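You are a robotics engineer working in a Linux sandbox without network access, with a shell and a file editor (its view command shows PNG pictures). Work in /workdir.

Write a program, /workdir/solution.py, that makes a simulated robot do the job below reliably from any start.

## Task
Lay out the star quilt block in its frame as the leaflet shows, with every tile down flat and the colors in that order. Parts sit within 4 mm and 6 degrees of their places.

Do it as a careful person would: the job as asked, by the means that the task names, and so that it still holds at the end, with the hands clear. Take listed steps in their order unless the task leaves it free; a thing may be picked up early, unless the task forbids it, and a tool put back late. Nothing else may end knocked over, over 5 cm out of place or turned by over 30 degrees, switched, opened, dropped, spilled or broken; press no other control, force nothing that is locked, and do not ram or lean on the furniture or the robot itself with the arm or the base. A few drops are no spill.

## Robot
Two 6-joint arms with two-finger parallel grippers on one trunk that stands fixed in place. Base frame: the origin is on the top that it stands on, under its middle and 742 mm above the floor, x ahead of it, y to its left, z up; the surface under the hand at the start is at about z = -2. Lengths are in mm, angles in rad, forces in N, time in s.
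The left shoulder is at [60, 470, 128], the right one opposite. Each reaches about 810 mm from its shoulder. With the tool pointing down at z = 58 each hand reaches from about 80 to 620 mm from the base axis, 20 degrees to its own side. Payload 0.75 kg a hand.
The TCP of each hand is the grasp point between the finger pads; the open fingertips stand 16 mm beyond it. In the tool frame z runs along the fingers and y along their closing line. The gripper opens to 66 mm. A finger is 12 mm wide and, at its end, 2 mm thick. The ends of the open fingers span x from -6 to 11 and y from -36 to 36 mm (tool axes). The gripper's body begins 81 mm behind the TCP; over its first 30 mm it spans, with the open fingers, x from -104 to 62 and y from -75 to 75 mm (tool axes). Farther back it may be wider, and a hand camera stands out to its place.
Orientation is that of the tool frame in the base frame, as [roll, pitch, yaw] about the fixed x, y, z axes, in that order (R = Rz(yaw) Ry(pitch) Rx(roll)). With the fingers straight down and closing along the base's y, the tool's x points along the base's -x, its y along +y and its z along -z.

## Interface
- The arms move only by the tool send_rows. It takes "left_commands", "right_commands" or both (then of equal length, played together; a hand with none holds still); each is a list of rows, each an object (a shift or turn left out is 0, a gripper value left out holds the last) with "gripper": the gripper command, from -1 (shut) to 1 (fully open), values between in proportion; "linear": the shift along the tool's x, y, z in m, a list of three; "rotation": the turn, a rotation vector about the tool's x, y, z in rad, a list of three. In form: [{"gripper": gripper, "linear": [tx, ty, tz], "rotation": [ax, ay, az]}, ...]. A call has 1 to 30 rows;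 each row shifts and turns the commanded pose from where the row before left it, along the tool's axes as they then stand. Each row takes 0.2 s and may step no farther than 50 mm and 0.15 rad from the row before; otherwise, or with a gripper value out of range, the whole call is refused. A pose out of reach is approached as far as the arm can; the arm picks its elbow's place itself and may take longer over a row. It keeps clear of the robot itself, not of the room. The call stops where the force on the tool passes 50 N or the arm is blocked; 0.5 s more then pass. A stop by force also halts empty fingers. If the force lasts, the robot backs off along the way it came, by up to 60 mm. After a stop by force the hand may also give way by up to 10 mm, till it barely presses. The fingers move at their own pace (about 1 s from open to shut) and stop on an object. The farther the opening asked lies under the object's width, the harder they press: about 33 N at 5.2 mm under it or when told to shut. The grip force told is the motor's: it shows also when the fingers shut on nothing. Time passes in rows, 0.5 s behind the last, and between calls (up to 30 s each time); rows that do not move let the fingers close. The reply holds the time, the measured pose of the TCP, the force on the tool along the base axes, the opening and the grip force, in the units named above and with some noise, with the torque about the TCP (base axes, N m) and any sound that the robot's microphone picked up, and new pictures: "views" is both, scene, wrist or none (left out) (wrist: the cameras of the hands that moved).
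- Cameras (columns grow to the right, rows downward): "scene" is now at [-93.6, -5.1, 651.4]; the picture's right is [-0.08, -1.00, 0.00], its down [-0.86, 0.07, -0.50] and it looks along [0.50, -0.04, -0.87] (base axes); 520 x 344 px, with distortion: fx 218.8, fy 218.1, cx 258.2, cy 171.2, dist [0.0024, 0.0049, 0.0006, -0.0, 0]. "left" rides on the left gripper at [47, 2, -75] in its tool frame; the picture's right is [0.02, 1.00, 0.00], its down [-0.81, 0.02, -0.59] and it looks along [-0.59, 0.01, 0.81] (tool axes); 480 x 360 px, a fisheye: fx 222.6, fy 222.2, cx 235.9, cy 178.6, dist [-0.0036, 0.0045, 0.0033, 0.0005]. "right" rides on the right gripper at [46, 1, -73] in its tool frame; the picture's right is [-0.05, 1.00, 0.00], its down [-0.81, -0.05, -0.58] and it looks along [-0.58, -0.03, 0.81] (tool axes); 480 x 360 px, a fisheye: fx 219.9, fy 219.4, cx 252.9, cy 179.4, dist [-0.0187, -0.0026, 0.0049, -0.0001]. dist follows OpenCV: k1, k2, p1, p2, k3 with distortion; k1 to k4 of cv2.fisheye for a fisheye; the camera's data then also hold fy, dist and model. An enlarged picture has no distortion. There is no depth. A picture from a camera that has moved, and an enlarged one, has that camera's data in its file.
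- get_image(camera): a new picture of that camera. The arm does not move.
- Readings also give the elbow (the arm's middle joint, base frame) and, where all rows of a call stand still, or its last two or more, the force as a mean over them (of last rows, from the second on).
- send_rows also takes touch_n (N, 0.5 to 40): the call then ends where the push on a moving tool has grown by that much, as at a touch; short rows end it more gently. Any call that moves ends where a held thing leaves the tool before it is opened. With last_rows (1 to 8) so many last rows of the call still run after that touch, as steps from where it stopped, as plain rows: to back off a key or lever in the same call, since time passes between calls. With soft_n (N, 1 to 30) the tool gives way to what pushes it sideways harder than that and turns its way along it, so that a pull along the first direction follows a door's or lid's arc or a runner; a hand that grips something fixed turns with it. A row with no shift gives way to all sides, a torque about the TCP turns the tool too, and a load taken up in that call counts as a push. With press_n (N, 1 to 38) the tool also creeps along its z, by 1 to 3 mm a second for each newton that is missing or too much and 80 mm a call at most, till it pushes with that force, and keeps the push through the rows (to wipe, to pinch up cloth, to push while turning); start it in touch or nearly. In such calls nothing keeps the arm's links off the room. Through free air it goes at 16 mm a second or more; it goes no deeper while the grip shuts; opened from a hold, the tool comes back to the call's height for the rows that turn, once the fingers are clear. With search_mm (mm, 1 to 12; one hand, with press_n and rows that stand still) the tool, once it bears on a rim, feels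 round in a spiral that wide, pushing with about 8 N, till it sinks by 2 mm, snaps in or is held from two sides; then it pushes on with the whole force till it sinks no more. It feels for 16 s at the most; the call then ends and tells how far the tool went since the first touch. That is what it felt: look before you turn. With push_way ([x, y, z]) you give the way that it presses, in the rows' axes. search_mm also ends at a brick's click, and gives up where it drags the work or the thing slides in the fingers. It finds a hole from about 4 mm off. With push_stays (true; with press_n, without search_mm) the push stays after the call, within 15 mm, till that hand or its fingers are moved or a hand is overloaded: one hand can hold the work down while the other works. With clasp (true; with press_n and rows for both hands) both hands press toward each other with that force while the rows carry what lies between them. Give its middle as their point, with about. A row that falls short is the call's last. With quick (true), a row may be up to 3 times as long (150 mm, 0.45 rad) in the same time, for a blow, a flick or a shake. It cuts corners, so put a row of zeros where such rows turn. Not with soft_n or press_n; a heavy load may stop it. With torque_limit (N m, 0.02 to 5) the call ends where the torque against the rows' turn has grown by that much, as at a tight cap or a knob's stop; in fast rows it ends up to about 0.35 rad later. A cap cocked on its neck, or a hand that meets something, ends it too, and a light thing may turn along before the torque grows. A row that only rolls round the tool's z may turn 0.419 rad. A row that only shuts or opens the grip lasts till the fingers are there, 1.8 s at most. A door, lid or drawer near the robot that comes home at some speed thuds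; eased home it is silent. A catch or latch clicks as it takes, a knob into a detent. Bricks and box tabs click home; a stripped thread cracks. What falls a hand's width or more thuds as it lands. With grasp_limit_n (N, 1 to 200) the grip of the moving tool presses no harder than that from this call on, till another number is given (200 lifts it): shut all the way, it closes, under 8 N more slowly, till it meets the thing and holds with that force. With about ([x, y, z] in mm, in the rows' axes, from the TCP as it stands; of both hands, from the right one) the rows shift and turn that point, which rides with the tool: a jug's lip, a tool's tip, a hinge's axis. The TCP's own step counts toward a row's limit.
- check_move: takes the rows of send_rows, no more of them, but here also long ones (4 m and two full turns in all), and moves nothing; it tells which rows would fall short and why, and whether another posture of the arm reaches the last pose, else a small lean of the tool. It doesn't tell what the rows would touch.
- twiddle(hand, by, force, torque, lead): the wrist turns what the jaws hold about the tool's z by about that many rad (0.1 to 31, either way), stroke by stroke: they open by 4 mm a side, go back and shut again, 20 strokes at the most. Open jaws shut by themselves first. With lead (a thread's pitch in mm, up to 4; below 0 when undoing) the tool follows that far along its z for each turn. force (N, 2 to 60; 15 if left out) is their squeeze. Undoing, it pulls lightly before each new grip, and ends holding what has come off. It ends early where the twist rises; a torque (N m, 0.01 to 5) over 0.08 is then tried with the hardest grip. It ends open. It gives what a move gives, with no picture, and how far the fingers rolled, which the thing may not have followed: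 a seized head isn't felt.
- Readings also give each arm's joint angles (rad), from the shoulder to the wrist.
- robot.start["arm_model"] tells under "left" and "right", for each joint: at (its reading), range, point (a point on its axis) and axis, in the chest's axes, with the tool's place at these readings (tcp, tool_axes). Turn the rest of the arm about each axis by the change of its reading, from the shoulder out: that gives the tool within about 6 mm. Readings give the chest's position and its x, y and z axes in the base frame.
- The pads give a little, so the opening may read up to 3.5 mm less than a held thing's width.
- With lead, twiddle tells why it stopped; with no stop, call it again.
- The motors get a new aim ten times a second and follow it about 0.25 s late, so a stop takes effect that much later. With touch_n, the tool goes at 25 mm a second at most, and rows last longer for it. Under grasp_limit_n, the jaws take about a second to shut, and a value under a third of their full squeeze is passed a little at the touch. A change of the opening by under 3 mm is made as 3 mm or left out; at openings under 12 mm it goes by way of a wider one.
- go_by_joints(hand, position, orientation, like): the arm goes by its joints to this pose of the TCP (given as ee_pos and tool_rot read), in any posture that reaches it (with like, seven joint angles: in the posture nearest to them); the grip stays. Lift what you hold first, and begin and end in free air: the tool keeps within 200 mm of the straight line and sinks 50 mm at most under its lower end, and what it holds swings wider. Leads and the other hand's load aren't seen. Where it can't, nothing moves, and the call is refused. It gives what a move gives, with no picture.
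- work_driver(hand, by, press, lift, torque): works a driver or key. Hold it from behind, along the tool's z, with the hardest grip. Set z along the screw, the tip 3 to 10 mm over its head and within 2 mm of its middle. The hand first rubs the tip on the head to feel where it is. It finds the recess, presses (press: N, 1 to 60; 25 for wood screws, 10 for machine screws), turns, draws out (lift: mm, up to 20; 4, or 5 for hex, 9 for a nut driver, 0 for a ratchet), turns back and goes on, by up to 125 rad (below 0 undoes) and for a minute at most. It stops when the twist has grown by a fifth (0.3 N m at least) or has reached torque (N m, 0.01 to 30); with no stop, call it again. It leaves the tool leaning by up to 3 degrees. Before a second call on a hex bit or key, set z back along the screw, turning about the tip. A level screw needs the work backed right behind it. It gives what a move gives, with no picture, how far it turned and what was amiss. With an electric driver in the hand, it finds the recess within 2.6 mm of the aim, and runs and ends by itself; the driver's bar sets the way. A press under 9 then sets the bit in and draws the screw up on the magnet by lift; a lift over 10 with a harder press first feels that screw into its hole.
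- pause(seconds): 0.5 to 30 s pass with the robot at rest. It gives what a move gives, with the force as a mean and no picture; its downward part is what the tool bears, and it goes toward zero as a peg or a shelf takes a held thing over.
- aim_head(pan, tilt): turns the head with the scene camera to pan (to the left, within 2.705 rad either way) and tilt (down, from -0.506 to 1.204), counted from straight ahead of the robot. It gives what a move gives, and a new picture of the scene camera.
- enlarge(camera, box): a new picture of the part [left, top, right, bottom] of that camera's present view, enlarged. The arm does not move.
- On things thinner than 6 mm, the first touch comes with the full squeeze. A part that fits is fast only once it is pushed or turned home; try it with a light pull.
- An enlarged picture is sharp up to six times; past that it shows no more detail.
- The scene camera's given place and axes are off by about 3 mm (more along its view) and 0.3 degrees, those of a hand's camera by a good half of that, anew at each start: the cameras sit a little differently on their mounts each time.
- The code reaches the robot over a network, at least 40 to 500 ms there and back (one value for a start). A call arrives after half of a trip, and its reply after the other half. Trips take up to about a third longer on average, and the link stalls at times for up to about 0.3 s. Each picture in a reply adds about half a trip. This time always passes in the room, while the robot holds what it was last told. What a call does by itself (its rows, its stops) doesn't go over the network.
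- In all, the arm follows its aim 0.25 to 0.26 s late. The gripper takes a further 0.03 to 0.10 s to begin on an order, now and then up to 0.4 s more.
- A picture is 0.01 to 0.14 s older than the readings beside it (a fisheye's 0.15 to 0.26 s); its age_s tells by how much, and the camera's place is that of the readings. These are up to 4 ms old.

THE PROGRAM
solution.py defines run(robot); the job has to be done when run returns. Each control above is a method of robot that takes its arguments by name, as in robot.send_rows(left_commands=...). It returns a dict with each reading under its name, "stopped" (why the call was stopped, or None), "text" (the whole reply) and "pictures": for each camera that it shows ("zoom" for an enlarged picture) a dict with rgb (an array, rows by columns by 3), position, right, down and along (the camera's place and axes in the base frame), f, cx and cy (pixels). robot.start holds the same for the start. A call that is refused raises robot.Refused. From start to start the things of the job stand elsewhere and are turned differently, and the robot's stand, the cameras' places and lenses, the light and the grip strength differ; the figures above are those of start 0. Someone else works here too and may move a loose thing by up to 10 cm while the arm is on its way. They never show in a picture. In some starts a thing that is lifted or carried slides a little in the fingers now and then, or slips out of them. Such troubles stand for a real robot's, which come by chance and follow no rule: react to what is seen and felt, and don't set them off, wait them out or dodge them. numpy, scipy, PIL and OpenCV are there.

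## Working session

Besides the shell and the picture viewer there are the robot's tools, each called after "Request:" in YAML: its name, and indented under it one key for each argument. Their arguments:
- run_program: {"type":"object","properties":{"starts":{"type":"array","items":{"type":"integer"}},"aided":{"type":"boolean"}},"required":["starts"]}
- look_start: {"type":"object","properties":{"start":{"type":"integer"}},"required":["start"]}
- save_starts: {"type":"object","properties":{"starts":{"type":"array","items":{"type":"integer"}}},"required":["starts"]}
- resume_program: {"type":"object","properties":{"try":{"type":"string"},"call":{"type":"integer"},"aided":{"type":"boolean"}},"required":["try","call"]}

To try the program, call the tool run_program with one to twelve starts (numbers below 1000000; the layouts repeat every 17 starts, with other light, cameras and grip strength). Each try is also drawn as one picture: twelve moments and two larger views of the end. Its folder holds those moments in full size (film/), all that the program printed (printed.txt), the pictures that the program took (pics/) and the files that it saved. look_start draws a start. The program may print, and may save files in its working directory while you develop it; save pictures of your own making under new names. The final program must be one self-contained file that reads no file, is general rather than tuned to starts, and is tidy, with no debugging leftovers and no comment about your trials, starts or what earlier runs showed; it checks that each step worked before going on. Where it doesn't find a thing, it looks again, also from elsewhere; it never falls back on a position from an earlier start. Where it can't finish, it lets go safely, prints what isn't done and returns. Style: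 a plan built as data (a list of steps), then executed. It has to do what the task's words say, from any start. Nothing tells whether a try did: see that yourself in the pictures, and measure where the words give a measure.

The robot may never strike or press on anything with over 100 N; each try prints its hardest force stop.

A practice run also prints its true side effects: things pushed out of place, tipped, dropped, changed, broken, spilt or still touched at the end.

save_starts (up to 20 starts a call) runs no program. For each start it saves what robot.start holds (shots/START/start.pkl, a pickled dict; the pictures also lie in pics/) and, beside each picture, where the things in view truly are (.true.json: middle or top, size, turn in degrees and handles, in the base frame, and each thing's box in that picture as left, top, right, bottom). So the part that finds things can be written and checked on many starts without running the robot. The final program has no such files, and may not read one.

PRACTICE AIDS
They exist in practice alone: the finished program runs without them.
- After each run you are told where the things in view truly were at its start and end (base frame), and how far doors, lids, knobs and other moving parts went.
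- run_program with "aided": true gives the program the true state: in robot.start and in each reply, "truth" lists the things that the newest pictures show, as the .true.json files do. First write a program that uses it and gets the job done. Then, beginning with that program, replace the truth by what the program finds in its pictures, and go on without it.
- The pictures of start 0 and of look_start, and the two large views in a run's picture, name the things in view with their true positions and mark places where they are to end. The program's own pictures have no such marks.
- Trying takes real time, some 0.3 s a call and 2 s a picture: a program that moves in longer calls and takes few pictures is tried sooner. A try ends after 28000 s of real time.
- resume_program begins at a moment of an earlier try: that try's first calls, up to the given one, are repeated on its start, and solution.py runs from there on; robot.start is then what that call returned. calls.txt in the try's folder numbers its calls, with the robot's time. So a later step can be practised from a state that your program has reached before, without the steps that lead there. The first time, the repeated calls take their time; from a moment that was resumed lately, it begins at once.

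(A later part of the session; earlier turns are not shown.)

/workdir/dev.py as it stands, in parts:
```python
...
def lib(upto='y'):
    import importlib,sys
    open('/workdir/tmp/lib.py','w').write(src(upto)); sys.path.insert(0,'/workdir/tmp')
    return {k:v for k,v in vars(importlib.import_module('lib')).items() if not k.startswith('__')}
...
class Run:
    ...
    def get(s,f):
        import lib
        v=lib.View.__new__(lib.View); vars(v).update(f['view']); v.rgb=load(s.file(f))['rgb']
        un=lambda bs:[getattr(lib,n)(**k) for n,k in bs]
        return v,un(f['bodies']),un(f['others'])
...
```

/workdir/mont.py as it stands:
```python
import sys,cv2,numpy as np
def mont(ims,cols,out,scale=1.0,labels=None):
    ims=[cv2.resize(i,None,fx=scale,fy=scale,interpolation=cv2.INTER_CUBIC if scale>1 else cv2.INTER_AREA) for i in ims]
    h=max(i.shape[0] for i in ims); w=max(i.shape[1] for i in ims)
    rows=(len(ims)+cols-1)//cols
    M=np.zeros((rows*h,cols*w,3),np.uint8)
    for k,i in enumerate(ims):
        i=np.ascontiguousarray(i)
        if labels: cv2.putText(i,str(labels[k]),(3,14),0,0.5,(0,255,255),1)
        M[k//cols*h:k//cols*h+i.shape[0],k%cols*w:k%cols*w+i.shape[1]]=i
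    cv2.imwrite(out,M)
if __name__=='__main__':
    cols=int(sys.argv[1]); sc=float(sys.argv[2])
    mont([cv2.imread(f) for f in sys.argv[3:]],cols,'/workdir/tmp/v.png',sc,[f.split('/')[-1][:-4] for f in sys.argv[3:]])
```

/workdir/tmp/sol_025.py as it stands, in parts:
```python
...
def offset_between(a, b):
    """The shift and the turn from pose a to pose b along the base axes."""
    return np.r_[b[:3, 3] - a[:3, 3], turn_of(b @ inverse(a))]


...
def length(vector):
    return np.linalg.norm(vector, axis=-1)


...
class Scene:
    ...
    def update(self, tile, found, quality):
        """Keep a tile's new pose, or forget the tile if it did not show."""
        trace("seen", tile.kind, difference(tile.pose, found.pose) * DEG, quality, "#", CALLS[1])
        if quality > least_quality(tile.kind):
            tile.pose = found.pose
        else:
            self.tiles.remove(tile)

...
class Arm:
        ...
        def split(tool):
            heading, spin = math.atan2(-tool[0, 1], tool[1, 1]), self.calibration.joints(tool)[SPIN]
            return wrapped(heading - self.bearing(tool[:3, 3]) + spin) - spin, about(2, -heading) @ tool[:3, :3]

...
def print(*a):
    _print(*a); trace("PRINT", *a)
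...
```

Request:
run_program:
  starts: [210,212,231,203,209,249,238,104,204,216,218,247]

```text
start 210: the program ran to its end; ended at 1053 s after 656 calls; force stops 0; side effects: none; picture: runs/026_start210/film.png
truly, at the start (base frame, mm): diamond tile middle [526.0, -237.0, 18.0], turned 114.0 degrees; diamond tile middle [147.0, -12.0, 8.0], turned 129.0 degrees; diamond tile middle [430.0, 144.0, 18.0], turned 106.0 degrees; diamond tile middle [121.0, -277.0, 8.0], turned 31.0 degrees; diamond tile middle [402.0, -271.0, 18.0], turned 153.0 degrees; diamond tile middle [347.0, 145.0, 18.0], turned 44.0 degrees; diamond tile middle [256.0, 182.0, 18.0], turned 31.0 degrees; diamond tile middle [470.0, -252.0, 18.0], turned -55.0 degrees; triangle tile middle [244.0, 302.0, 18.0], turned -29.0 degrees; triangle tile middle [367.0, 270.0, 18.0], turned -13.0 degrees; triangle tile middle [423.0, -447.0, 18.0], turned 159.0 degrees; triangle tile middle [500.0, -386.0, 18.0], turned 94.0 degrees; square tile middle [119.0, 337.0, 8.0], turned 114.0 degrees; square tile middle [427.0, 375.0, 15.0], turned 47.0 degrees; square tile middle [363.0, -499.0, 14.0], turned 78.0 degrees; square tile middle [576.0, -408.0, 18.0], turned 48.0 degrees
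truly, at the end (base frame, mm): diamond tile middle [392.0, -110.0, 27.0], turned 124.0 degrees; diamond tile middle [414.0, -76.0, 27.0], turned -10.0 degrees; diamond tile middle [405.0, -37.0, 27.0], turned 34.0 degrees; diamond tile middle [353.0, -118.0, 27.0], turned -100.0 degrees; diamond tile middle [332.0, -23.0, 27.0], turned 125.0 degrees; diamond tile middle [311.0, -56.0, 27.0], turned -10.0 degrees; diamond tile middle [319.0, -96.0, 27.0], turned -145.0 degrees; diamond tile middle [372.0, -14.0, 27.0], turned 80.0 degrees; triangle tile middle [346.0, 8.0, 27.0], turned -168.0 degrees; triangle tile middle [288.0, -82.0, 27.0], turned -78.0 degrees; triangle tile middle [378.0, -141.0, 27.0], turned 12.0 degrees; triangle tile middle [437.0, -51.0, 27.0], turned 102.0 degrees; square tile middle [282.0, -14.0, 27.0], turned 12.0 degrees; square tile middle [414.0, 14.0, 27.0], turned -78.0 degrees; square tile middle [443.0, -119.0, 27.0], turned -78.0 degrees; square tile middle [310.0, -147.0, 27.0], turned 102.0 degrees
The block is laid.
real 1229 s, cpu 68 s, {'===': 16, 'RETRY': 0, 'nudge': 147, 'STOP': 0}

start 212: the program ran to its end; ended at 1093 s after 666 calls; force stops 0; side effects: none; picture: runs/026_start212/film.png
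truly, at the start (base frame, mm): diamond tile middle [407.0, -156.0, 17.0], turned -83.0 degrees; diamond tile middle [302.0, 344.0, 17.0], turned -48.0 degrees; diamond tile middle [482.0, -182.0, 17.0], turned 116.0 degrees; diamond tile middle [110.0, -140.0, 8.0], turned 140.0 degrees; diamond tile middle [550.0, 94.0, 17.0], turned 88.0 degrees; diamond tile middle [389.0, 257.0, 17.0], turned 102.0 degrees; diamond tile middle [331.0, -165.0, 17.0], turned 117.0 degrees; diamond tile middle [476.0, 256.0, 17.0], turned 96.0 degrees; triangle tile middle [412.0, 426.0, 17.0], turned 48.0 degrees; triangle tile middle [502.0, 472.0, 11.0], turned 68.0 degrees; triangle tile middle [325.0, -290.0, 17.0], turned -80.0 degrees; triangle tile middle [385.0, -295.0, 17.0], turned 80.0 degrees; square tile middle [339.0, 458.0, 17.0], turned -161.0 degrees; square tile middle [630.0, 469.0, 8.0], turned -100.0 degrees; square tile middle [180.0, -366.0, 8.0], turned 143.0 degrees; square tile middle [467.0, -351.0, 17.0], turned 177.0 degrees
truly, at the end (base frame, mm): diamond tile middle [401.0, -3.0, 28.0], turned -75.0 degrees; diamond tile middle [437.0, 26.0, 28.0], turned 150.0 degrees; diamond tile middle [444.0, 70.0, 28.0], turned -165.0 degrees; diamond tile middle [355.0, 4.0, 28.0], turned 59.0 degrees; diamond tile middle [370.0, 115.0, 28.0], turned 105.0 degrees; diamond tile middle [333.0, 87.0, 28.0], turned 149.0 degrees; diamond tile middle [326.0, 41.0, 28.0], turned 14.0 degrees; diamond tile middle [416.0, 108.0, 28.0], turned 59.0 degrees; triangle tile middle [473.0, 43.0, 28.0], turned 82.0 degrees; triangle tile middle [398.0, 143.0, 28.0], turned 172.0 degrees; triangle tile middle [373.0, -31.0, 28.0], turned -8.0 degrees; triangle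 tile middle [299.0, 70.0, 28.0], turned -98.0 degrees; square tile middle [474.0, 122.0, 28.0], turned -8.0 degrees; square tile middle [319.0, 145.0, 28.0], turned -98.0 degrees; square tile middle [453.0, -32.0, 28.0], turned -98.0 degrees; square tile middle [297.0, -11.0, 28.0], turned 82.0 degrees
The block is laid.
real 1287 s, cpu 67 s, {'===': 16, 'RETRY': 0, 'nudge': 160, 'STOP': 0}

start 231: the program ran to its end; ended at 1202 s after 663 calls; force stops 0; side effects: none; picture: runs/026_start231/film.png
truly, at the start (base frame, mm): diamond tile middle [343.0, -267.0, 12.0], turned -68.0 degrees; diamond tile middle [140.0, 137.0, 2.0], turned -140.0 degrees; diamond tile middle [380.0, 267.0, 12.0], turned 117.0 degrees; diamond tile middle [444.0, -118.0, 12.0], turned 90.0 degrees; diamond tile middle [309.0, 252.0, 12.0], turned 105.0 degrees; diamond tile middle [468.0, 278.0, 12.0], turned -119.0 degrees; diamond tile middle [389.0, -153.0, 12.0], turned 84.0 degrees; diamond tile middle [518.0, -115.0, 12.0], turned -24.0 degrees; triangle tile middle [298.0, 389.0, 12.0], turned -60.0 degrees; triangle tile middle [355.0, 421.0, 12.0], turned -62.0 degrees; triangle tile middle [402.0, -251.0, 12.0], turned 112.0 degrees; triangle tile middle [473.0, -359.0, 2.0], turned -12.0 degrees; square tile middle [107.0, 269.0, 2.0], turned 170.0 degrees; square tile middle [429.0, 475.0, 12.0], turned -21.0 degrees; square tile middle [340.0, -387.0, 2.0], turned 78.0 degrees; square tile middle [620.0, -324.0, 2.0], turned -151.0 degrees
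truly, at the end (base frame, mm): diamond tile middle [391.0, 22.0, 22.0], turned 122.0 degrees; diamond tile middle [310.0, 80.0, 22.0], turned -13.0 degrees; diamond tile middle [409.0, 96.0, 22.0], turned 32.0 degrees; diamond tile middle [374.0, 121.0, 22.0], turned 77.0 degrees; diamond tile middle [333.0, 113.0, 22.0], turned -58.0 degrees; diamond tile middle [414.0, 55.0, 22.0], turned 167.0 degrees; diamond tile middle [316.0, 38.0, 22.0], turned -148.0 degrees; diamond tile middle [350.0, 15.0, 22.0], turned 77.0 degrees; triangle tile middle [349.0, 145.0, 22.0], turned -171.0 degrees; triangle tile middle [440.0, 80.0, 22.0], turned 99.0 degrees; triangle tile middle [375.0, -10.0, 22.0], turned 9.0 degrees; triangle tile middle [285.0, 54.0, 22.0], turned -81.0 degrees; square tile middle [282.0, 125.0, 22.0], turned 99.0 degrees; square tile middle [419.0, 148.0, 22.0], turned -170.0 degrees; square tile middle [305.0, -13.0, 22.0], turned -81.0 degrees; square tile middle [443.0, 10.0, 22.0], turned -171.0 degrees
The block is laid.
real 1390 s, cpu 73 s, {'===': 16, 'RETRY': 0, 'nudge': 144, 'STOP': 0}

start 203: the program ran to its end; ended at 1133 s after 692 calls; force stops 0; side effects: none; picture: runs/026_start203/film.png
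truly, at the start (base frame, mm): diamond tile middle [452.0, 228.0, 16.0], turned -51.0 degrees; diamond tile middle [286.0, 193.0, 16.0], turned 62.0 degrees; diamond tile middle [560.0, -206.0, 16.0], turned 98.0 degrees; diamond tile middle [238.0, -203.0, 11.0], turned 119.0 degrees; diamond tile middle [380.0, 228.0, 16.0], turned -35.0 degrees; diamond tile middle [437.0, -233.0, 16.0], turned 39.0 degrees; diamond tile middle [363.0, -209.0, 16.0], turned 61.0 degrees; diamond tile middle [514.0, 222.0, 16.0], turned -73.0 degrees; triangle tile middle [385.0, 377.0, 16.0], turned -123.0 degrees; triangle tile middle [442.0, 428.0, 16.0], turned 31.0 degrees; triangle tile middle [362.0, -292.0, 16.0], turned -45.0 degrees; triangle tile middle [401.0, -414.0, 16.0], turned -164.0 degrees; square tile middle [240.0, 443.0, 11.0], turned 52.0 degrees; square tile middle [531.0, 335.0, 16.0], turned -114.0 degrees; square tile middle [302.0, -357.0, 16.0], turned 3.0 degrees; square tile middle [545.0, -411.0, 16.0], turned 41.0 degrees
truly, at the end (base frame, mm): diamond tile middle [377.0, 65.0, 26.0], turned -68.0 degrees; diamond tile middle [346.0, 34.0, 26.0], turned 157.0 degrees; diamond tile middle [453.0, 33.0, 26.0], turned -157.0 degrees; diamond tile middle [375.0, -44.0, 26.0], turned 67.0 degrees; diamond tile middle [420.0, -44.0, 26.0], turned 113.0 degrees; diamond tile middle [453.0, -12.0, 26.0], turned -23.0 degrees; diamond tile middle [345.0, -12.0, 26.0], turned 22.0 degrees; diamond tile middle [421.0, 65.0, 26.0], turned -113.0 degrees; triangle tile middle [483.0, 11.0, 26.0], turned 90.0 degrees; triangle tile middle [399.0, 96.0, 26.0], turned 180.0 degrees; triangle tile middle [314.0, 10.0, 26.0], turned -90.0 degrees; triangle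 tile middle [397.0, -74.0, 26.0], turned 0.0 degrees; square tile middle [323.0, 87.0, 26.0], turned 90.0 degrees; square tile middle [475.0, 86.0, 26.0], turned 0.0 degrees; square tile middle [474.0, -65.0, 26.0], turned -90.0 degrees; square tile middle [323.0, -65.0, 26.0], turned 90.0 degrees
The block is laid.
real 1365 s, cpu 75 s, {'===': 16, 'RETRY': 2, 'nudge': 182, 'STOP': 0}

start 209: the program ran to its end; ended at 1105 s after 661 calls; force stops 0; side effects: none; picture: runs/026_start209/film.png
truly, at the start (base frame, mm): diamond tile middle [391.0, -312.0, 13.0], turned -135.0 degrees; diamond tile middle [212.0, 329.0, 4.0], turned -101.0 degrees; diamond tile middle [523.0, -112.0, 13.0], turned 85.0 degrees; diamond tile middle [104.0, -203.0, 4.0], turned 166.0 degrees; diamond tile middle [501.0, 42.0, 13.0], turned 103.0 degrees; diamond tile middle [425.0, 72.0, 13.0], turned 92.0 degrees; diamond tile middle [305.0, -355.0, 13.0], turned -110.0 degrees; diamond tile middle [313.0, 99.0, 13.0], turned -115.0 degrees; triangle tile middle [392.0, 273.0, 13.0], turned 94.0 degrees; triangle tile middle [472.0, 306.0, 6.0], turned 79.0 degrees; triangle tile middle [291.0, -498.0, 13.0], turned 71.0 degrees; triangle tile middle [369.0, -479.0, 13.0], turned 86.0 degrees; square tile middle [288.0, 221.0, 13.0], turned 111.0 degrees; square tile middle [521.0, 200.0, 13.0], turned 77.0 degrees; square tile middle [156.0, -105.0, 4.0], turned 161.0 degrees; square tile middle [467.0, -517.0, 13.0], turned 72.0 degrees
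truly, at the end (base frame, mm): diamond tile middle [374.0, -179.0, 24.0], turned -75.0 degrees; diamond tile middle [311.0, -94.0, 24.0], turned -31.0 degrees; diamond tile middle [303.0, -137.0, 24.0], turned 15.0 degrees; diamond tile middle [330.0, -172.0, 24.0], turned -121.0 degrees; diamond tile middle [346.0, -66.0, 24.0], turned 105.0 degrees; diamond tile middle [409.0, -151.0, 24.0], turned -31.0 degrees; diamond tile middle [415.0, -108.0, 24.0], turned 14.0 degrees; diamond tile middle [389.0, -73.0, 24.0], turned -120.0 degrees; triangle tile middle [371.0, -39.0, 24.0], turned 172.0 degrees; triangle tile middle [276.0, -110.0, 24.0], turned -98.0 degrees; triangle tile middle [347.0, -205.0, 24.0], turned -8.0 degrees; triangle tile middle [443.0, -134.0, 24.0], turned 82.0 degrees; square tile middle [296.0, -38.0, 24.0], turned -8.0 degrees; square tile middle [444.0, -58.0, 24.0], turned 82.0 degrees; square tile middle [424.0, -206.0, 24.0], turned -98.0 degrees; square tile middle [275.0, -186.0, 24.0], turned -98.0 degrees
The block is laid.
real 1293 s, cpu 73 s, {'===': 16, 'RETRY': 0, 'nudge': 153, 'STOP': 0}

start 249: the program ran to its end; ended at 1110 s after 653 calls; force stops 0; side effects: none; picture: runs/026_start249/film.png
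truly, at the start (base frame, mm): diamond tile middle [303.0, -239.0, 20.0], turned 101.0 degrees; diamond tile middle [122.0, 127.0, 10.0], turned 147.0 degrees; diamond tile middle [478.0, 193.0, 20.0], turned -117.0 degrees; diamond tile middle [90.0, -172.0, 10.0], turned 82.0 degrees; diamond tile middle [317.0, 182.0, 20.0], turned -63.0 degrees; diamond tile middle [472.0, -257.0, 20.0], turned -141.0 degrees; diamond tile middle [418.0, 166.0, 20.0], turned 92.0 degrees; diamond tile middle [396.0, -244.0, 20.0], turned -141.0 degrees; triangle tile middle [291.0, 286.0, 20.0], turned 17.0 degrees; triangle tile middle [416.0, 407.0, 13.0], turned 24.0 degrees; triangle tile middle [325.0, -416.0, 20.0], turned 150.0 degrees; triangle tile middle [405.0, -479.0, 15.0], turned 84.0 degrees; square tile middle [220.0, 322.0, 19.0], turned -97.0 degrees; square tile middle [556.0, 357.0, 16.0], turned -179.0 degrees; square tile middle [276.0, -448.0, 20.0], turned -79.0 degrees; square tile middle [490.0, -443.0, 20.0], turned -111.0 degrees
truly, at the end (base frame, mm): diamond tile middle [373.0, -94.0, 30.0], turned -69.0 degrees; diamond tile middle [299.0, -16.0, 30.0], turned -23.0 degrees; diamond tile middle [298.0, -61.0, 30.0], turned -159.0 degrees; diamond tile middle [376.0, 14.0, 30.0], turned -114.0 degrees; diamond tile middle [330.0, 16.0, 30.0], turned 111.0 degrees; diamond tile middle [406.0, -63.0, 30.0], turned -24.0 degrees; diamond tile middle [407.0, -18.0, 30.0], turned -158.0 degrees; diamond tile middle [329.0, -93.0, 30.0], turned -113.0 degrees; triangle tile middle [267.0, -38.0, 30.0], turned -91.0 degrees; triangle tile middle [354.0, 46.0, 30.0], turned 179.0 degrees; triangle tile middle [438.0, -41.0, 30.0], turned 89.0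 degrees; triangle tile middle [350.0, -124.0, 30.0], turned -1.0 degrees; square tile middle [430.0, 35.0, 30.0], turned 89.0 degrees; square tile middle [278.0, 38.0, 30.0], turned -1.0 degrees; square tile middle [275.0, -114.0, 30.0], turned -91.0 degrees; square tile middle [427.0, -116.0, 30.0], turned 89.0 degrees
The block is laid.
real 1281 s, cpu 69 s, {'===': 16, 'RETRY': 0, 'nudge': 144, 'STOP': 0}

start 238: the program ran to its end; ended at 1008 s after 656 calls; force stops 0; side effects: none; picture: runs/026_start238/film.png
truly, at the start (base frame, mm): diamond tile middle [378.0, -192.0, 19.0], turned -8.0 degrees; diamond tile middle [181.0, 148.0, 19.0], turned -175.0 degrees; diamond tile middle [380.0, 175.0, 19.0], turned 104.0 degrees; diamond tile middle [87.0, -215.0, 10.0], turned -50.0 degrees; diamond tile middle [447.0, -250.0, 19.0], turned -116.0 degrees; diamond tile middle [431.0, 171.0, 19.0], turned -119.0 degrees; diamond tile middle [305.0, 181.0, 19.0], turned -84.0 degrees; diamond tile middle [286.0, -247.0, 19.0], turned 171.0 degrees; triangle tile middle [311.0, 300.0, 19.0], turned -79.0 degrees; triangle tile middle [272.0, 431.0, 10.0], turned 5.0 degrees; triangle tile middle [297.0, -333.0, 19.0], turned 109.0 degrees; triangle tile middle [361.0, -341.0, 19.0], turned -77.0 degrees; square tile middle [106.0, 254.0, 10.0], turned 171.0 degrees; square tile middle [432.0, 306.0, 19.0], turned 47.0 degrees; square tile middle [206.0, -468.0, 10.0], turned -14.0 degrees; square tile middle [507.0, -401.0, 16.0], turned -53.0 degrees
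truly, at the end (base frame, mm): diamond tile middle [291.0, 30.0, 28.0], turned 113.0 degrees; diamond tile middle [262.0, 2.0, 28.0], turned -22.0 degrees; diamond tile middle [262.0, -40.0, 28.0], turned 23.0 degrees; diamond tile middle [291.0, -69.0, 28.0], turned 68.0 degrees; diamond tile middle [332.0, -69.0, 28.0], turned -67.0 degrees; diamond tile middle [361.0, -39.0, 28.0], turned 158.0 degrees; diamond tile middle [360.0, 1.0, 28.0], turned -157.0 degrees; diamond tile middle [333.0, 30.0, 28.0], turned 68.0 degrees; triangle tile middle [389.0, -19.0, 28.0], turned 90.0 degrees; triangle tile middle [311.0, 58.0, 28.0], turned -180.0 degrees; triangle tile middle [312.0, -97.0, 28.0], turned 0.0 degrees; triangle tile middle [234.0, -19.0, 28.0], turned -90.0 degrees; square tile middle [380.0, 50.0, 28.0], turned 90.0 degrees; square tile middle [242.0, 49.0, 28.0], turned 0.0 degrees; square tile middle [381.0, -88.0, 28.0], turned -180.0 degrees; square tile middle [243.0, -89.0, 28.0], turned 0.0 degrees
Looking again, as the triangle tile is not where it was seen.
The block is laid.
real 1232 s, cpu 77 s, {'===': 17, 'RETRY': 0, 'nudge': 128, 'STOP': 0}

start 104: the program ran to its end; ended at 1062 s after 672 calls; force stops 0; side effects: none; picture: runs/026_start104/film.png
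truly, at the start (base frame, mm): diamond tile middle [537.0, -279.0, 15.0], turned -81.0 degrees; diamond tile middle [133.0, 181.0, 5.0], turned 69.0 degrees; diamond tile middle [455.0, -274.0, 15.0], turned -86.0 degrees; diamond tile middle [253.0, -273.0, 11.0], turned -101.0 degrees; diamond tile middle [342.0, 153.0, 15.0], turned 28.0 degrees; diamond tile middle [494.0, 179.0, 15.0], turned -105.0 degrees; diamond tile middle [332.0, -320.0, 15.0], turned 97.0 degrees; diamond tile middle [430.0, 140.0, 15.0], turned -71.0 degrees; triangle tile middle [357.0, 290.0, 15.0], turned -180.0 degrees; triangle tile middle [309.0, 386.0, 5.0], turned 10.0 degrees; triangle tile middle [403.0, -430.0, 15.0], turned -38.0 degrees; triangle tile middle [544.0, -503.0, 8.0], turned 145.0 degrees; square tile middle [145.0, 296.0, 5.0], turned -100.0 degrees; square tile middle [445.0, 244.0, 15.0], turned -25.0 degrees; square tile middle [319.0, -507.0, 11.0], turned 88.0 degrees; square tile middle [534.0, -408.0, 15.0], turned 72.0 degrees
truly, at the end (base frame, mm): diamond tile middle [412.0, -114.0, 25.0], turned -63.0 degrees; diamond tile middle [440.0, -82.0, 25.0], turned -19.0 degrees; diamond tile middle [437.0, -40.0, 25.0], turned 27.0 degrees; diamond tile middle [370.0, -116.0, 25.0], turned 72.0 degrees; diamond tile middle [362.0, -16.0, 25.0], turned -63.0 degrees; diamond tile middle [334.0, -46.0, 25.0], turned -19.0 degrees; diamond tile middle [338.0, -89.0, 25.0], turned 27.0 degrees; diamond tile middle [405.0, -12.0, 25.0], turned -108.0 degrees; triangle tile middle [307.0, -71.0, 25.0], turned -86.0 degrees; triangle tile middle [380.0, 16.0, 25.0], turned -176.0 degrees; triangle tile middle [468.0, -58.0, 25.0], turned 94.0 degrees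; triangle tile middle [393.0, -144.0, 25.0], turned 4.0 degrees; square tile middle [310.0, 3.0, 25.0], turned 4.0 degrees; square tile middle [454.0, 13.0, 25.0], turned 4.0 degrees; square tile middle [321.0, -141.0, 25.0], turned 4.0 degrees; square tile middle [464.0, -130.0, 25.0], turned 94.0 degrees
The block is laid.
real 1262 s, cpu 69 s, {'===': 16, 'RETRY': 1, 'nudge': 160, 'STOP': 0}

start 204: the program ran to its end; ended at 1099 s after 645 calls; force stops 0; side effects: none; picture: runs/026_start204/film.png
truly, at the start (base frame, mm): diamond tile middle [378.0, -192.0, 19.0], turned -8.0 degrees; diamond tile middle [181.0, 148.0, 19.0], turned -175.0 degrees; diamond tile middle [380.0, 175.0, 19.0], turned 104.0 degrees; diamond tile middle [87.0, -215.0, 10.0], turned -50.0 degrees; diamond tile middle [447.0, -250.0, 19.0], turned -116.0 degrees; diamond tile middle [431.0, 171.0, 19.0], turned -119.0 degrees; diamond tile middle [305.0, 181.0, 19.0], turned -84.0 degrees; diamond tile middle [286.0, -247.0, 19.0], turned 171.0 degrees; triangle tile middle [311.0, 300.0, 19.0], turned -79.0 degrees; triangle tile middle [272.0, 431.0, 10.0], turned 5.0 degrees; triangle tile middle [297.0, -333.0, 19.0], turned 109.0 degrees; triangle tile middle [361.0, -341.0, 19.0], turned -77.0 degrees; square tile middle [105.0, 254.0, 10.0], turned 171.0 degrees; square tile middle [432.0, 307.0, 19.0], turned 47.0 degrees; square tile middle [206.0, -468.0, 10.0], turned -14.0 degrees; square tile middle [507.0, -401.0, 16.0], turned -53.0 degrees
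truly, at the end (base frame, mm): diamond tile middle [292.0, 30.0, 28.0], turned 113.0 degrees; diamond tile middle [262.0, 2.0, 28.0], turned -22.0 degrees; diamond tile middle [262.0, -40.0, 28.0], turned 23.0 degrees; diamond tile middle [291.0, -68.0, 28.0], turned 68.0 degrees; diamond tile middle [333.0, -68.0, 28.0], turned 113.0 degrees; diamond tile middle [361.0, -40.0, 28.0], turned 158.0 degrees; diamond tile middle [361.0, 2.0, 28.0], turned -157.0 degrees; diamond tile middle [332.0, 30.0, 28.0], turned 68.0 degrees; triangle tile middle [389.0, -19.0, 28.0], turned 90.0 degrees; triangle tile middle [312.0, 58.0, 28.0], turned -180.0 degrees; triangle tile middle [311.0, -97.0, 28.0], turned 0.0 degrees; triangle tile middle [234.0, -19.0, 28.0], turned -90.0 degrees; square tile middle [380.0, 50.0, 28.0], turned 90.0 degrees; square tile middle [242.0, 49.0, 28.0], turned 0.0 degrees; square tile middle [381.0, -88.0, 28.0], turned -179.0 degrees; square tile middle [243.0, -89.0, 28.0], turned 0.0 degrees
The block is laid.
real 1269 s, cpu 69 s, {'===': 16, 'RETRY': 0, 'nudge': 141, 'STOP': 0}

start 216: the program ran to its end; ended at 1135 s after 662 calls; force stops 0; side effects: none; picture: runs/026_start216/film.png
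truly, at the start (base frame, mm): diamond tile middle [346.0, -218.0, 21.0], turned 96.0 degrees; diamond tile middle [302.0, 368.0, 21.0], turned -143.0 degrees; diamond tile middle [468.0, 192.0, 21.0], turned 73.0 degrees; diamond tile middle [193.0, -203.0, 21.0], turned 89.0 degrees; diamond tile middle [333.0, 251.0, 21.0], turned 86.0 degrees; diamond tile middle [421.0, -205.0, 21.0], turned 94.0 degrees; diamond tile middle [280.0, -179.0, 21.0], turned -83.0 degrees; diamond tile middle [381.0, 209.0, 21.0], turned -107.0 degrees; triangle tile middle [347.0, 470.0, 14.0], turned -70.0 degrees; triangle tile middle [419.0, 342.0, 21.0], turned 49.0 degrees; triangle tile middle [238.0, -413.0, 16.0], turned 171.0 degrees; triangle tile middle [419.0, -313.0, 21.0], turned -141.0 degrees; square tile middle [259.0, 447.0, 21.0], turned 51.0 degrees; square tile middle [493.0, 446.0, 17.0], turned 56.0 degrees; square tile middle [210.0, -324.0, 21.0], turned -124.0 degrees; square tile middle [384.0, -430.0, 18.0], turned 76.0 degrees
truly, at the end (base frame, mm): diamond tile middle [337.0, -38.0, 31.0], turned -76.0 degrees; diamond tile middle [277.0, 44.0, 31.0], turned -31.0 degrees; diamond tile middle [377.0, 29.0, 31.0], turned 15.0 degrees; diamond tile middle [297.0, -33.0, 31.0], turned -120.0 degrees; diamond tile middle [309.0, 69.0, 31.0], turned 104.0 degrees; diamond tile middle [371.0, -12.0, 31.0], turned 150.0 degrees; diamond tile middle [271.0, 1.0, 31.0], turned -165.0 degrees; diamond tile middle [352.0, 63.0, 31.0], turned 59.0 degrees; triangle tile middle [334.0, 95.0, 31.0], turned 172.0 degrees; triangle tile middle [245.0, 27.0, 31.0], turned -98.0 degrees; triangle tile middle [313.0, -64.0, 31.0], turned -8.0 degrees; triangle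 tile middle [403.0, 5.0, 31.0], turned 82.0 degrees; square tile middle [404.0, 76.0, 31.0], turned -98.0 degrees; square tile middle [263.0, 96.0, 31.0], turned -8.0 degrees; square tile middle [385.0, -65.0, 31.0], turned -8.0 degrees; square tile middle [244.0, -45.0, 31.0], turned -8.0 degrees
The block is laid.
real 1327 s, cpu 65 s, {'===': 16, 'RETRY': 0, 'nudge': 153, 'STOP': 0}

start 218: the program ran to its end; ended at 1341 s after 726 calls; force stops 0; side effects: none; picture: runs/026_start218/film.png
truly, at the start (base frame, mm): diamond tile middle [390.0, 342.0, 17.0], turned 143.0 degrees; diamond tile middle [155.0, 204.0, 7.0], turned 169.0 degrees; diamond tile middle [499.0, -103.0, 17.0], turned -169.0 degrees; diamond tile middle [139.0, -97.0, 7.0], turned -152.0 degrees; diamond tile middle [295.0, 284.0, 17.0], turned -75.0 degrees; diamond tile middle [470.0, 314.0, 17.0], turned 100.0 degrees; diamond tile middle [522.0, 89.0, 17.0], turned -65.0 degrees; diamond tile middle [369.0, -135.0, 17.0], turned 177.0 degrees; triangle tile middle [257.0, 523.0, 14.0], turned 84.0 degrees; triangle tile middle [437.0, 446.0, 17.0], turned 64.0 degrees; triangle tile middle [470.0, -255.0, 17.0], turned -3.0 degrees; triangle tile middle [601.0, -159.0, 7.0], turned -84.0 degrees; square tile middle [209.0, 395.0, 17.0], turned -114.0 degrees; square tile middle [456.0, 521.0, 17.0], turned 1.0 degrees; square tile middle [311.0, -251.0, 17.0], turned 12.0 degrees; square tile middle [596.0, -314.0, 15.0], turned -179.0 degrees
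truly, at the end (base frame, mm): diamond tile middle [338.0, 143.0, 27.0], turned -61.0 degrees; diamond tile middle [309.0, 108.0, 27.0], turned 164.0 degrees; diamond tile middle [315.0, 64.0, 27.0], turned -152.0 degrees; diamond tile middle [382.0, 148.0, 27.0], turned 74.0 degrees; diamond tile middle [393.0, 41.0, 27.0], turned 119.0 degrees; diamond tile middle [421.0, 75.0, 27.0], turned -16.0 degrees; diamond tile middle [417.0, 119.0, 27.0], turned -151.0 degrees; diamond tile middle [348.0, 35.0, 27.0], turned -107.0 degrees; triangle tile middle [357.0, 175.0, 27.0], turned -174.0 degrees; triangle tile middle [450.0, 100.0, 27.0], turned 96.0 degrees; triangle tile middle [374.0, 7.0, 27.0], turned 6.0 degrees; triangle tile middle [281.0, 83.0, 27.0], turned -84.0 degrees; square tile middle [282.0, 159.0, 27.0], turned -174.0 degrees; square tile middle [432.0, 174.0, 27.0], turned -84.0 degrees; square tile middle [298.0, 8.0, 27.0], turned -174.0 degrees; square tile middle [448.0, 24.0, 27.0], turned -84.0 degrees
The block is laid.
real 1572 s, cpu 73 s, {'===': 17, 'RETRY': 0, 'nudge': 188, 'STOP': 0}

start 247: the program ran to its end; ended at 1304 s after 691 calls; force stops 0; side effects: none; picture: runs/026_start247/film.png
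truly, at the start (base frame, mm): diamond tile middle [373.0, -238.0, 20.0], turned 58.0 degrees; diamond tile middle [298.0, -259.0, 20.0], turned -47.0 degrees; diamond tile middle [195.0, 341.0, 20.0], turned -69.0 degrees; diamond tile middle [127.0, -141.0, 11.0], turned 81.0 degrees; diamond tile middle [438.0, 182.0, 20.0], turned -38.0 degrees; diamond tile middle [460.0, -246.0, 20.0], turned -46.0 degrees; diamond tile middle [303.0, 205.0, 20.0], turned 125.0 degrees; diamond tile middle [362.0, 186.0, 20.0], turned -99.0 degrees; triangle tile middle [342.0, 328.0, 20.0], turned -31.0 degrees; triangle tile middle [391.0, 427.0, 11.0], turned 35.0 degrees; triangle tile middle [522.0, -445.0, 17.0], turned 48.0 degrees; triangle tile middle [296.0, -482.0, 11.0], turned -157.0 degrees; square tile middle [156.0, 236.0, 15.0], turned -177.0 degrees; square tile middle [516.0, 404.0, 15.0], turned -46.0 degrees; square tile middle [207.0, -469.0, 16.0], turned -173.0 degrees; square tile middle [404.0, -373.0, 20.0], turned -53.0 degrees
truly, at the end (base frame, mm): diamond tile middle [349.0, -77.0, 30.0], turned 114.0 degrees; diamond tile middle [277.0, -9.0, 30.0], turned 159.0 degrees; diamond tile middle [279.0, -49.0, 30.0], turned 24.0 degrees; diamond tile middle [308.0, -78.0, 30.0], turned -111.0 degrees; diamond tile middle [305.0, 20.0, 30.0], turned -66.0 degrees; diamond tile middle [377.0, -47.0, 30.0], turned -21.0 degrees; diamond tile middle [375.0, -6.0, 30.0], turned -156.0 degrees; diamond tile middle [346.0, 21.0, 30.0], turned 69.0 degrees; triangle tile middle [324.0, 49.0, 30.0], turned -178.0 degrees; triangle tile middle [250.0, -30.0, 30.0], turned -88.0 degrees; triangle tile middle [404.0, -26.0, 30.0], turned 92.0 degrees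; triangle tile middle [328.0, -105.0, 30.0], turned 1.0 degrees; square tile middle [257.0, 38.0, 30.0], turned -88.0 degrees; square tile middle [393.0, 42.0, 30.0], turned -179.0 degrees; square tile middle [260.0, -98.0, 30.0], turned -178.0 degrees; square tile middle [397.0, -95.0, 30.0], turned -178.0 degrees
Looking again, as the square tile is not where it was seen.
The block is laid.
real 1526 s, cpu 84 s, {'===': 17, 'RETRY': 0, 'nudge': 153, 'STOP': 0}
```

```bash
cd /workdir && export OMP_NUM_THREADS=1
cat > t44.py <<'E'
from dev import *
import sys,re
globals().update(lib()); import lib as B
for d in sorted(glob.glob('runs/'+sys.argv[1])):
    R=Run(os.path.basename(d))
    F=[f for f in R.fits if f['bodies'][0][0]=='Frame' and len(f['bodies'])==1 and not f['view']['fisheye']]
    p0=F[1]['bodies'][0][1]['pose']
    sh=[(k,np.round(f['result']['change'][[0,1,5]]*(1,1,57.3),1).tolist()) for k,f in enumerate(F[1:]) if length(f['result']['change'][[0,1,5]]*(1,1,100))>.8]
    q=lambda p:[float(l.split(']')[-1].split()[0]) for l in R.lines if l.startswith(p)]
    print(d[14:],'frame moved',offset_between(p0,R.frame['pose'])[[0,1,5]]*(1,1,57.3),sh,'min q: sight',np.sort(q('sight'))[:2],'hold %.2f loc %.2f seen %.2f'%tuple(min(q(p)) for p in('hold','locate','seen')))
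E
python3 t44.py '026_*'; python3 t44.py '020_*' | cut -c1-150
```

```text
104 frame moved [-0.39  1.68 -0.02] [(5, [-0.4, 0.8, -0.1]), (15, [0.1, 0.9, 0.0])] min q: sight [0.79 0.8 ] hold 0.56 loc 0.70 seen 0.63
203 frame moved [0. 0. 0.] [] min q: sight [0.63 0.77] hold 0.65 loc 0.68 seen 0.68
204 frame moved [0. 0. 0.] [] min q: sight [0.75 0.78] hold 0.73 loc 0.74 seen 0.64
209 frame moved [ 0.  0. -0.] [] min q: sight [0.74 0.75] hold 0.69 loc 0.73 seen 0.63
210 frame moved [-0.69  0.41 -0.1 ] [(5, [-0.6, 0.5, -0.1])] min q: sight [0.81 0.83] hold 0.71 loc 0.72 seen 0.51
212 frame moved [ 0.  0. -0.] [] min q: sight [0.78 0.84] hold 0.76 loc 0.69 seen 0.64
216 frame moved [-0.66 -1.72 -0.1 ] [(2, [-0.2, -0.8, -0.1]), (6, [-0.3, -1.0, 0.0])] min q: sight [0.81 0.85] hold 0.71 loc 0.78 seen 0.65
218 frame moved [ 0.25 -0.95 -0.01] [(14, [0.2, -1.0, -0.0])] min q: sight [0.85 0.86] hold 0.80 loc 0.75 seen 0.61
231 frame moved [0. 0. 0.] [] min q: sight [0.7  0.78] hold 0.69 loc 0.74 seen 0.63
238 frame moved [ 0.  0. -0.] [] min q: sight [0.06 0.77] hold 0.69 loc 0.76 seen 0.00
247 frame moved [ 0.  0. -0.] [] min q: sight [0.08 0.74] hold 0.64 loc 0.74 seen 0.10
249 frame moved [0. 0. 0.] [] min q: sight [0.74 0.79] hold 0.66 loc 0.74 seen 0.65
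102 frame moved [ 0.  0. -0.] [] min q: sight [0.8  0.81] hold 0.74 loc 0.78 seen 0.00
103 frame moved [ 0.  0. -0.] [] min q: sight [0.79 0.81] hold 0.67 loc 0.69 seen 0.00
104 frame moved [-2.46  1.39  0.48] [(1, [-1.0, -0.8, 0.0]), (2, [-1.0, 1.3, 0.1]), (3, [-0.3, 1.1, 0.3])] min q: sight [0.74 0.77] hold 0.47 loc 0.71
105 frame moved [0. 0. 0.] [] min q: sight [0.77 0.81] hold 0.60 loc 0.72 seen 0.00
26 frame moved [-0.96  2.83  0.11] [(0, [-0.4, 0.9, -0.1]), (5, [-0.3, 1.0, -0.0]), (23, [-0.2, 0.9, 0.3])] min q: sight [0.72 0.79] hold 0.65 loc 0.7
29 frame moved [-0.61 -0.77  0.1 ] [(3, [-0.5, -0.8, 0.1])] min q: sight [0.83 0.83] hold 0.76 loc 0.63 seen 0.00
31 frame moved [ 0.57 -0.64  0.08] [(20, [0.5, -0.7, 0.1])] min q: sight [0.41 0.42] hold 0.69 loc 0.70 seen 0.00
32 frame moved [-0.55  0.6  -0.04] [(4, [-0.6, 0.6, -0.0])] min q: sight [0.75 0.81] hold 0.71 loc 0.74 seen 0.00
```

```bash
cd /workdir && ls runs/026_start216 runs/026_start216/film && python3 -c "
import cv2
i=cv2.imread('runs/026_start216/film.png'); print(i.shape); h=i.shape[0]; cv2.imwrite('tmp/v.png',i[int(h*.55):])"
```

```text
runs/026_start216:
calls.txt
film
film.png
log.pkl
pics
printed.txt
solution.py
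trace.txt

runs/026_start216/film:
00_0s.png
01_32s.png
02_80s.png
03_124s.png
04_180s.png
05_260s.png
06_409s.png
07_563s.png
08_734s.png
09_861s.png
10_1005s.png
11_1135s.png
(1000, 1280, 3)
```

View /workdir/tmp/v.png

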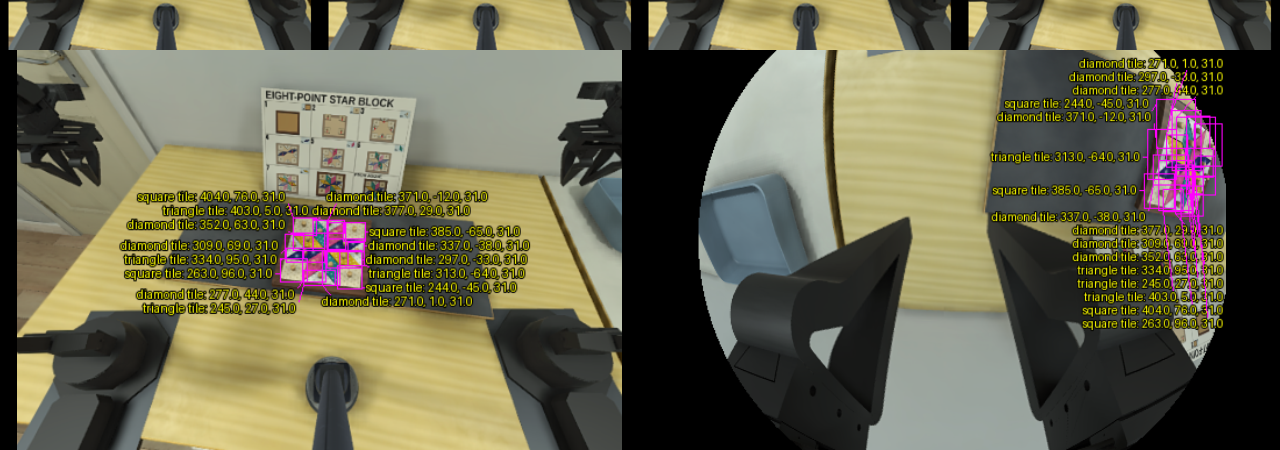

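```bash
cd /workdir && export OMP_NUM_THREADS=1 && cat > t45.py <<'E'
from dev import *
import sys,re
globals().update(lib()); import lib as B
from collections import defaultdict
D=defaultdict(list); shown=0; G=defaultdict(list)
for d in sorted(sum((glob.glob('runs/'+a) for a in sys.argv[1:]),[])):
    R=Run(os.path.basename(d))
    F=[f for f in R.fits if f['bodies'][0][0]=='Frame' and len(f['bodies'])==1 and not f['view']['fisheye']][1:]
    P=[F[0]['bodies'][0][1]['pose']]+[f['result']['motion']@f['bodies'][0][1]['pose'] for f in F]
    I=[i for i,l in enumerate(R.lines) if l.startswith('===')]+[len(R.lines)]
    if len(I)!=len(P): continue
    for k in range(len(F)):
        o=offset_between(P[k],P[k+1]); L=R.lines[I[k]:I[k+1]]; kind=L[0].split()[2]; D[kind].append(length(o[:2]))
        G[kind]+=[float(l.split()[1]) for l in L if l.startswith('gate')][:1]
        if length(o[:2])>.8 and shown<4 and os.environ.get('V'):
            shown+=1; print(d,o[:2],'frame at',P[k][:2,3]); j=[i for i,l in enumerate(L) if l.startswith('gate')][0]
            print(L[0]); print('\n'.join('   '+(l if not l.startswith('nudge') else 'nudge ['+l.split('[')[-1]) for l in L[j:] if not l.startswith(('seen','route','travel'))))
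for k,v in D.items(): print(k,np.percentile(v,(50,75,90,100)),'gap',np.percentile(G[k],(0,10,50)))
E
V=1 python3 t45.py '026_*'
```

```text
runs/026_start216 [-0.36 -1.06] frame at [332.14  14.08]
=== MOVE triangle right [247.3 -412.9 8.8] [320.8 -70.2] 0.82 call 285
   gate 2.48 2.27 [6.2 6.0 6.5]
   nudge [0.90 -0.12 -2.42 -0.86 0.38 -0.03]
   entered 1.70 [0.6 0.1 1.0]
   nudge [1.25 0.78 -1.02 -0.25 -0.32 -0.20]
   nudge [0.06 -0.25 -1.02 -0.66 -0.00 0.22]
   hold [-0.1 0.0 -0.1 -0.0 0.4 -0.2] 0.94 11.20 # 97
   home [-0.1 -0.4 0.6 -0.7 0.4 0.0]
   frame [-0.3 -1.0 0.0 0.0 0.0 0.0] 0.92
   RESULT triangle [-0.3 -0.3 0.0 0.0 0.0 0.2]
square [0.09 0.2  0.36 0.72] gap [4.44 4.45 4.46]
triangle [0.08 0.16 0.49 1.11] gap [1.56 2.17 2.38]
navy [0.02 0.04 0.06 0.18] gap [2.1  2.25 3.  ]
pink [0.02 0.02 0.04 0.11] gap [0.68 0.87 1.17]
teal [0.02 0.03 0.08 0.15] gap [0.87 1.13 1.29]
yellow [0.02 0.04 0.12 0.48] gap [0.61 0.77 1.16]
```

```bash
cd /workdir && export OMP_NUM_THREADS=1 && cat > t42.py <<'E'
from dev import *
globals().update(lib()); import lib as B
for s in (203,104):
    R=Run(f'026_start{s}'); I=[i for i,l in enumerate(R.lines) if l.startswith('===')]+[len(R.lines)]
    for a,b in zip(I,I[1:]):
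        L=R.lines[a:b]
        if any(l.startswith('RETRY') for l in L):
            print('\n'.join(l[:110] for l in L if l.startswith(('===','hold','gate','entered','home','RETRY','RESULT'))))
R=Run('026_start210'); print([l for l in R.lines if l.startswith('seen') and float(l.split(']')[-1].split()[0])<.6])
R=Run('026_start218'); print([l for l in R.lines if l.startswith('NOTE')])
E
python3 t42.py
```

```text
=== MOVE pink right [433.9 -231.5 12.4] [450.2 -11.2] 0.96 call 483
hold [0.2 -0.2 0.1 -0.2 0.4 -0.2] 0.84 12.00 # 129
hold [0.0 -0.2 -0.3 0.1 0.1 0.0] 0.81 12.00 # 130
hold [-0.2 -0.0 -0.0 -0.2 0.2 -0.0] 0.87 12.00 # 131
gate 1.02 0.85 [9.0 9.3 10.2 10.0]
entered -0.11 [7.9 8.4 9.3 8.8]
RETRY [7.9 8.4 9.3 8.8]
hold [0.0 -0.0 0.1 -0.1 -0.0 -0.1] 0.85 12.00 # 132
gate 1.02 0.59 [9.5 9.7 10.5 10.2]
entered -3.45 [8.3 8.6 8.6 8.3]
RETRY [8.3 8.6 8.6 8.3]
hold [0.0 0.0 -0.0 0.0 0.0 -0.0] 0.85 12.00 # 133
gate 1.02 0.94 [6.5 6.7 7.6 7.3]
entered 0.55 [2.5 2.6 3.6 3.5]
hold [-0.1 -0.0 0.1 -0.1 0.2 0.0] 0.89 12.00 # 134
home [0.5 -0.0 1.5 -0.4 0.3 -0.0]
RESULT pink [0.3 0.1 0.0 0.0 0.0 0.0]
=== MOVE pink right [129.0 181.1 2.5] [436.1 -83.3] 2.42 call 473
hold [-0.8 -0.2 -0.2 0.2 0.3 0.2] 0.98 11.30 # 129
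hold [-0.0 -0.1 0.1 -0.1 0.3 0.0] 0.98 11.30 # 130
hold [-0.0 -0.0 0.0 0.0 0.0 0.0] 0.98 11.30 # 131
gate 1.35 1.10 [9.5 9.3 9.6 9.8]
entered -0.30 [7.1 6.8 6.6 6.9]
RETRY [7.1 6.8 6.6 6.9]
hold [-0.0 -0.0 0.1 -0.0 0.2 0.1] 0.98 11.30 # 132
gate 1.35 1.06 [9.0 9.5 10.2 9.8]
entered 1.55 [3.3 3.4 4.2 4.0]
hold [0.3 -0.2 0.8 -0.1 -0.9 -0.2] 0.95 11.30 # 133
home [0.2 -0.4 1.6 -1.7 -0.5 -0.4]
RESULT pink [0.0 0.3 0.0 0.0 0.0 0.1]
['seen navy [0.0 -0.0 0.0 0.0 0.0 0.0] 0.51 # 112', 'seen navy [-0.0 0.0 0.0 0.0 0.0 -0.0] 0.53 # 120']
['NOTE slide']
```

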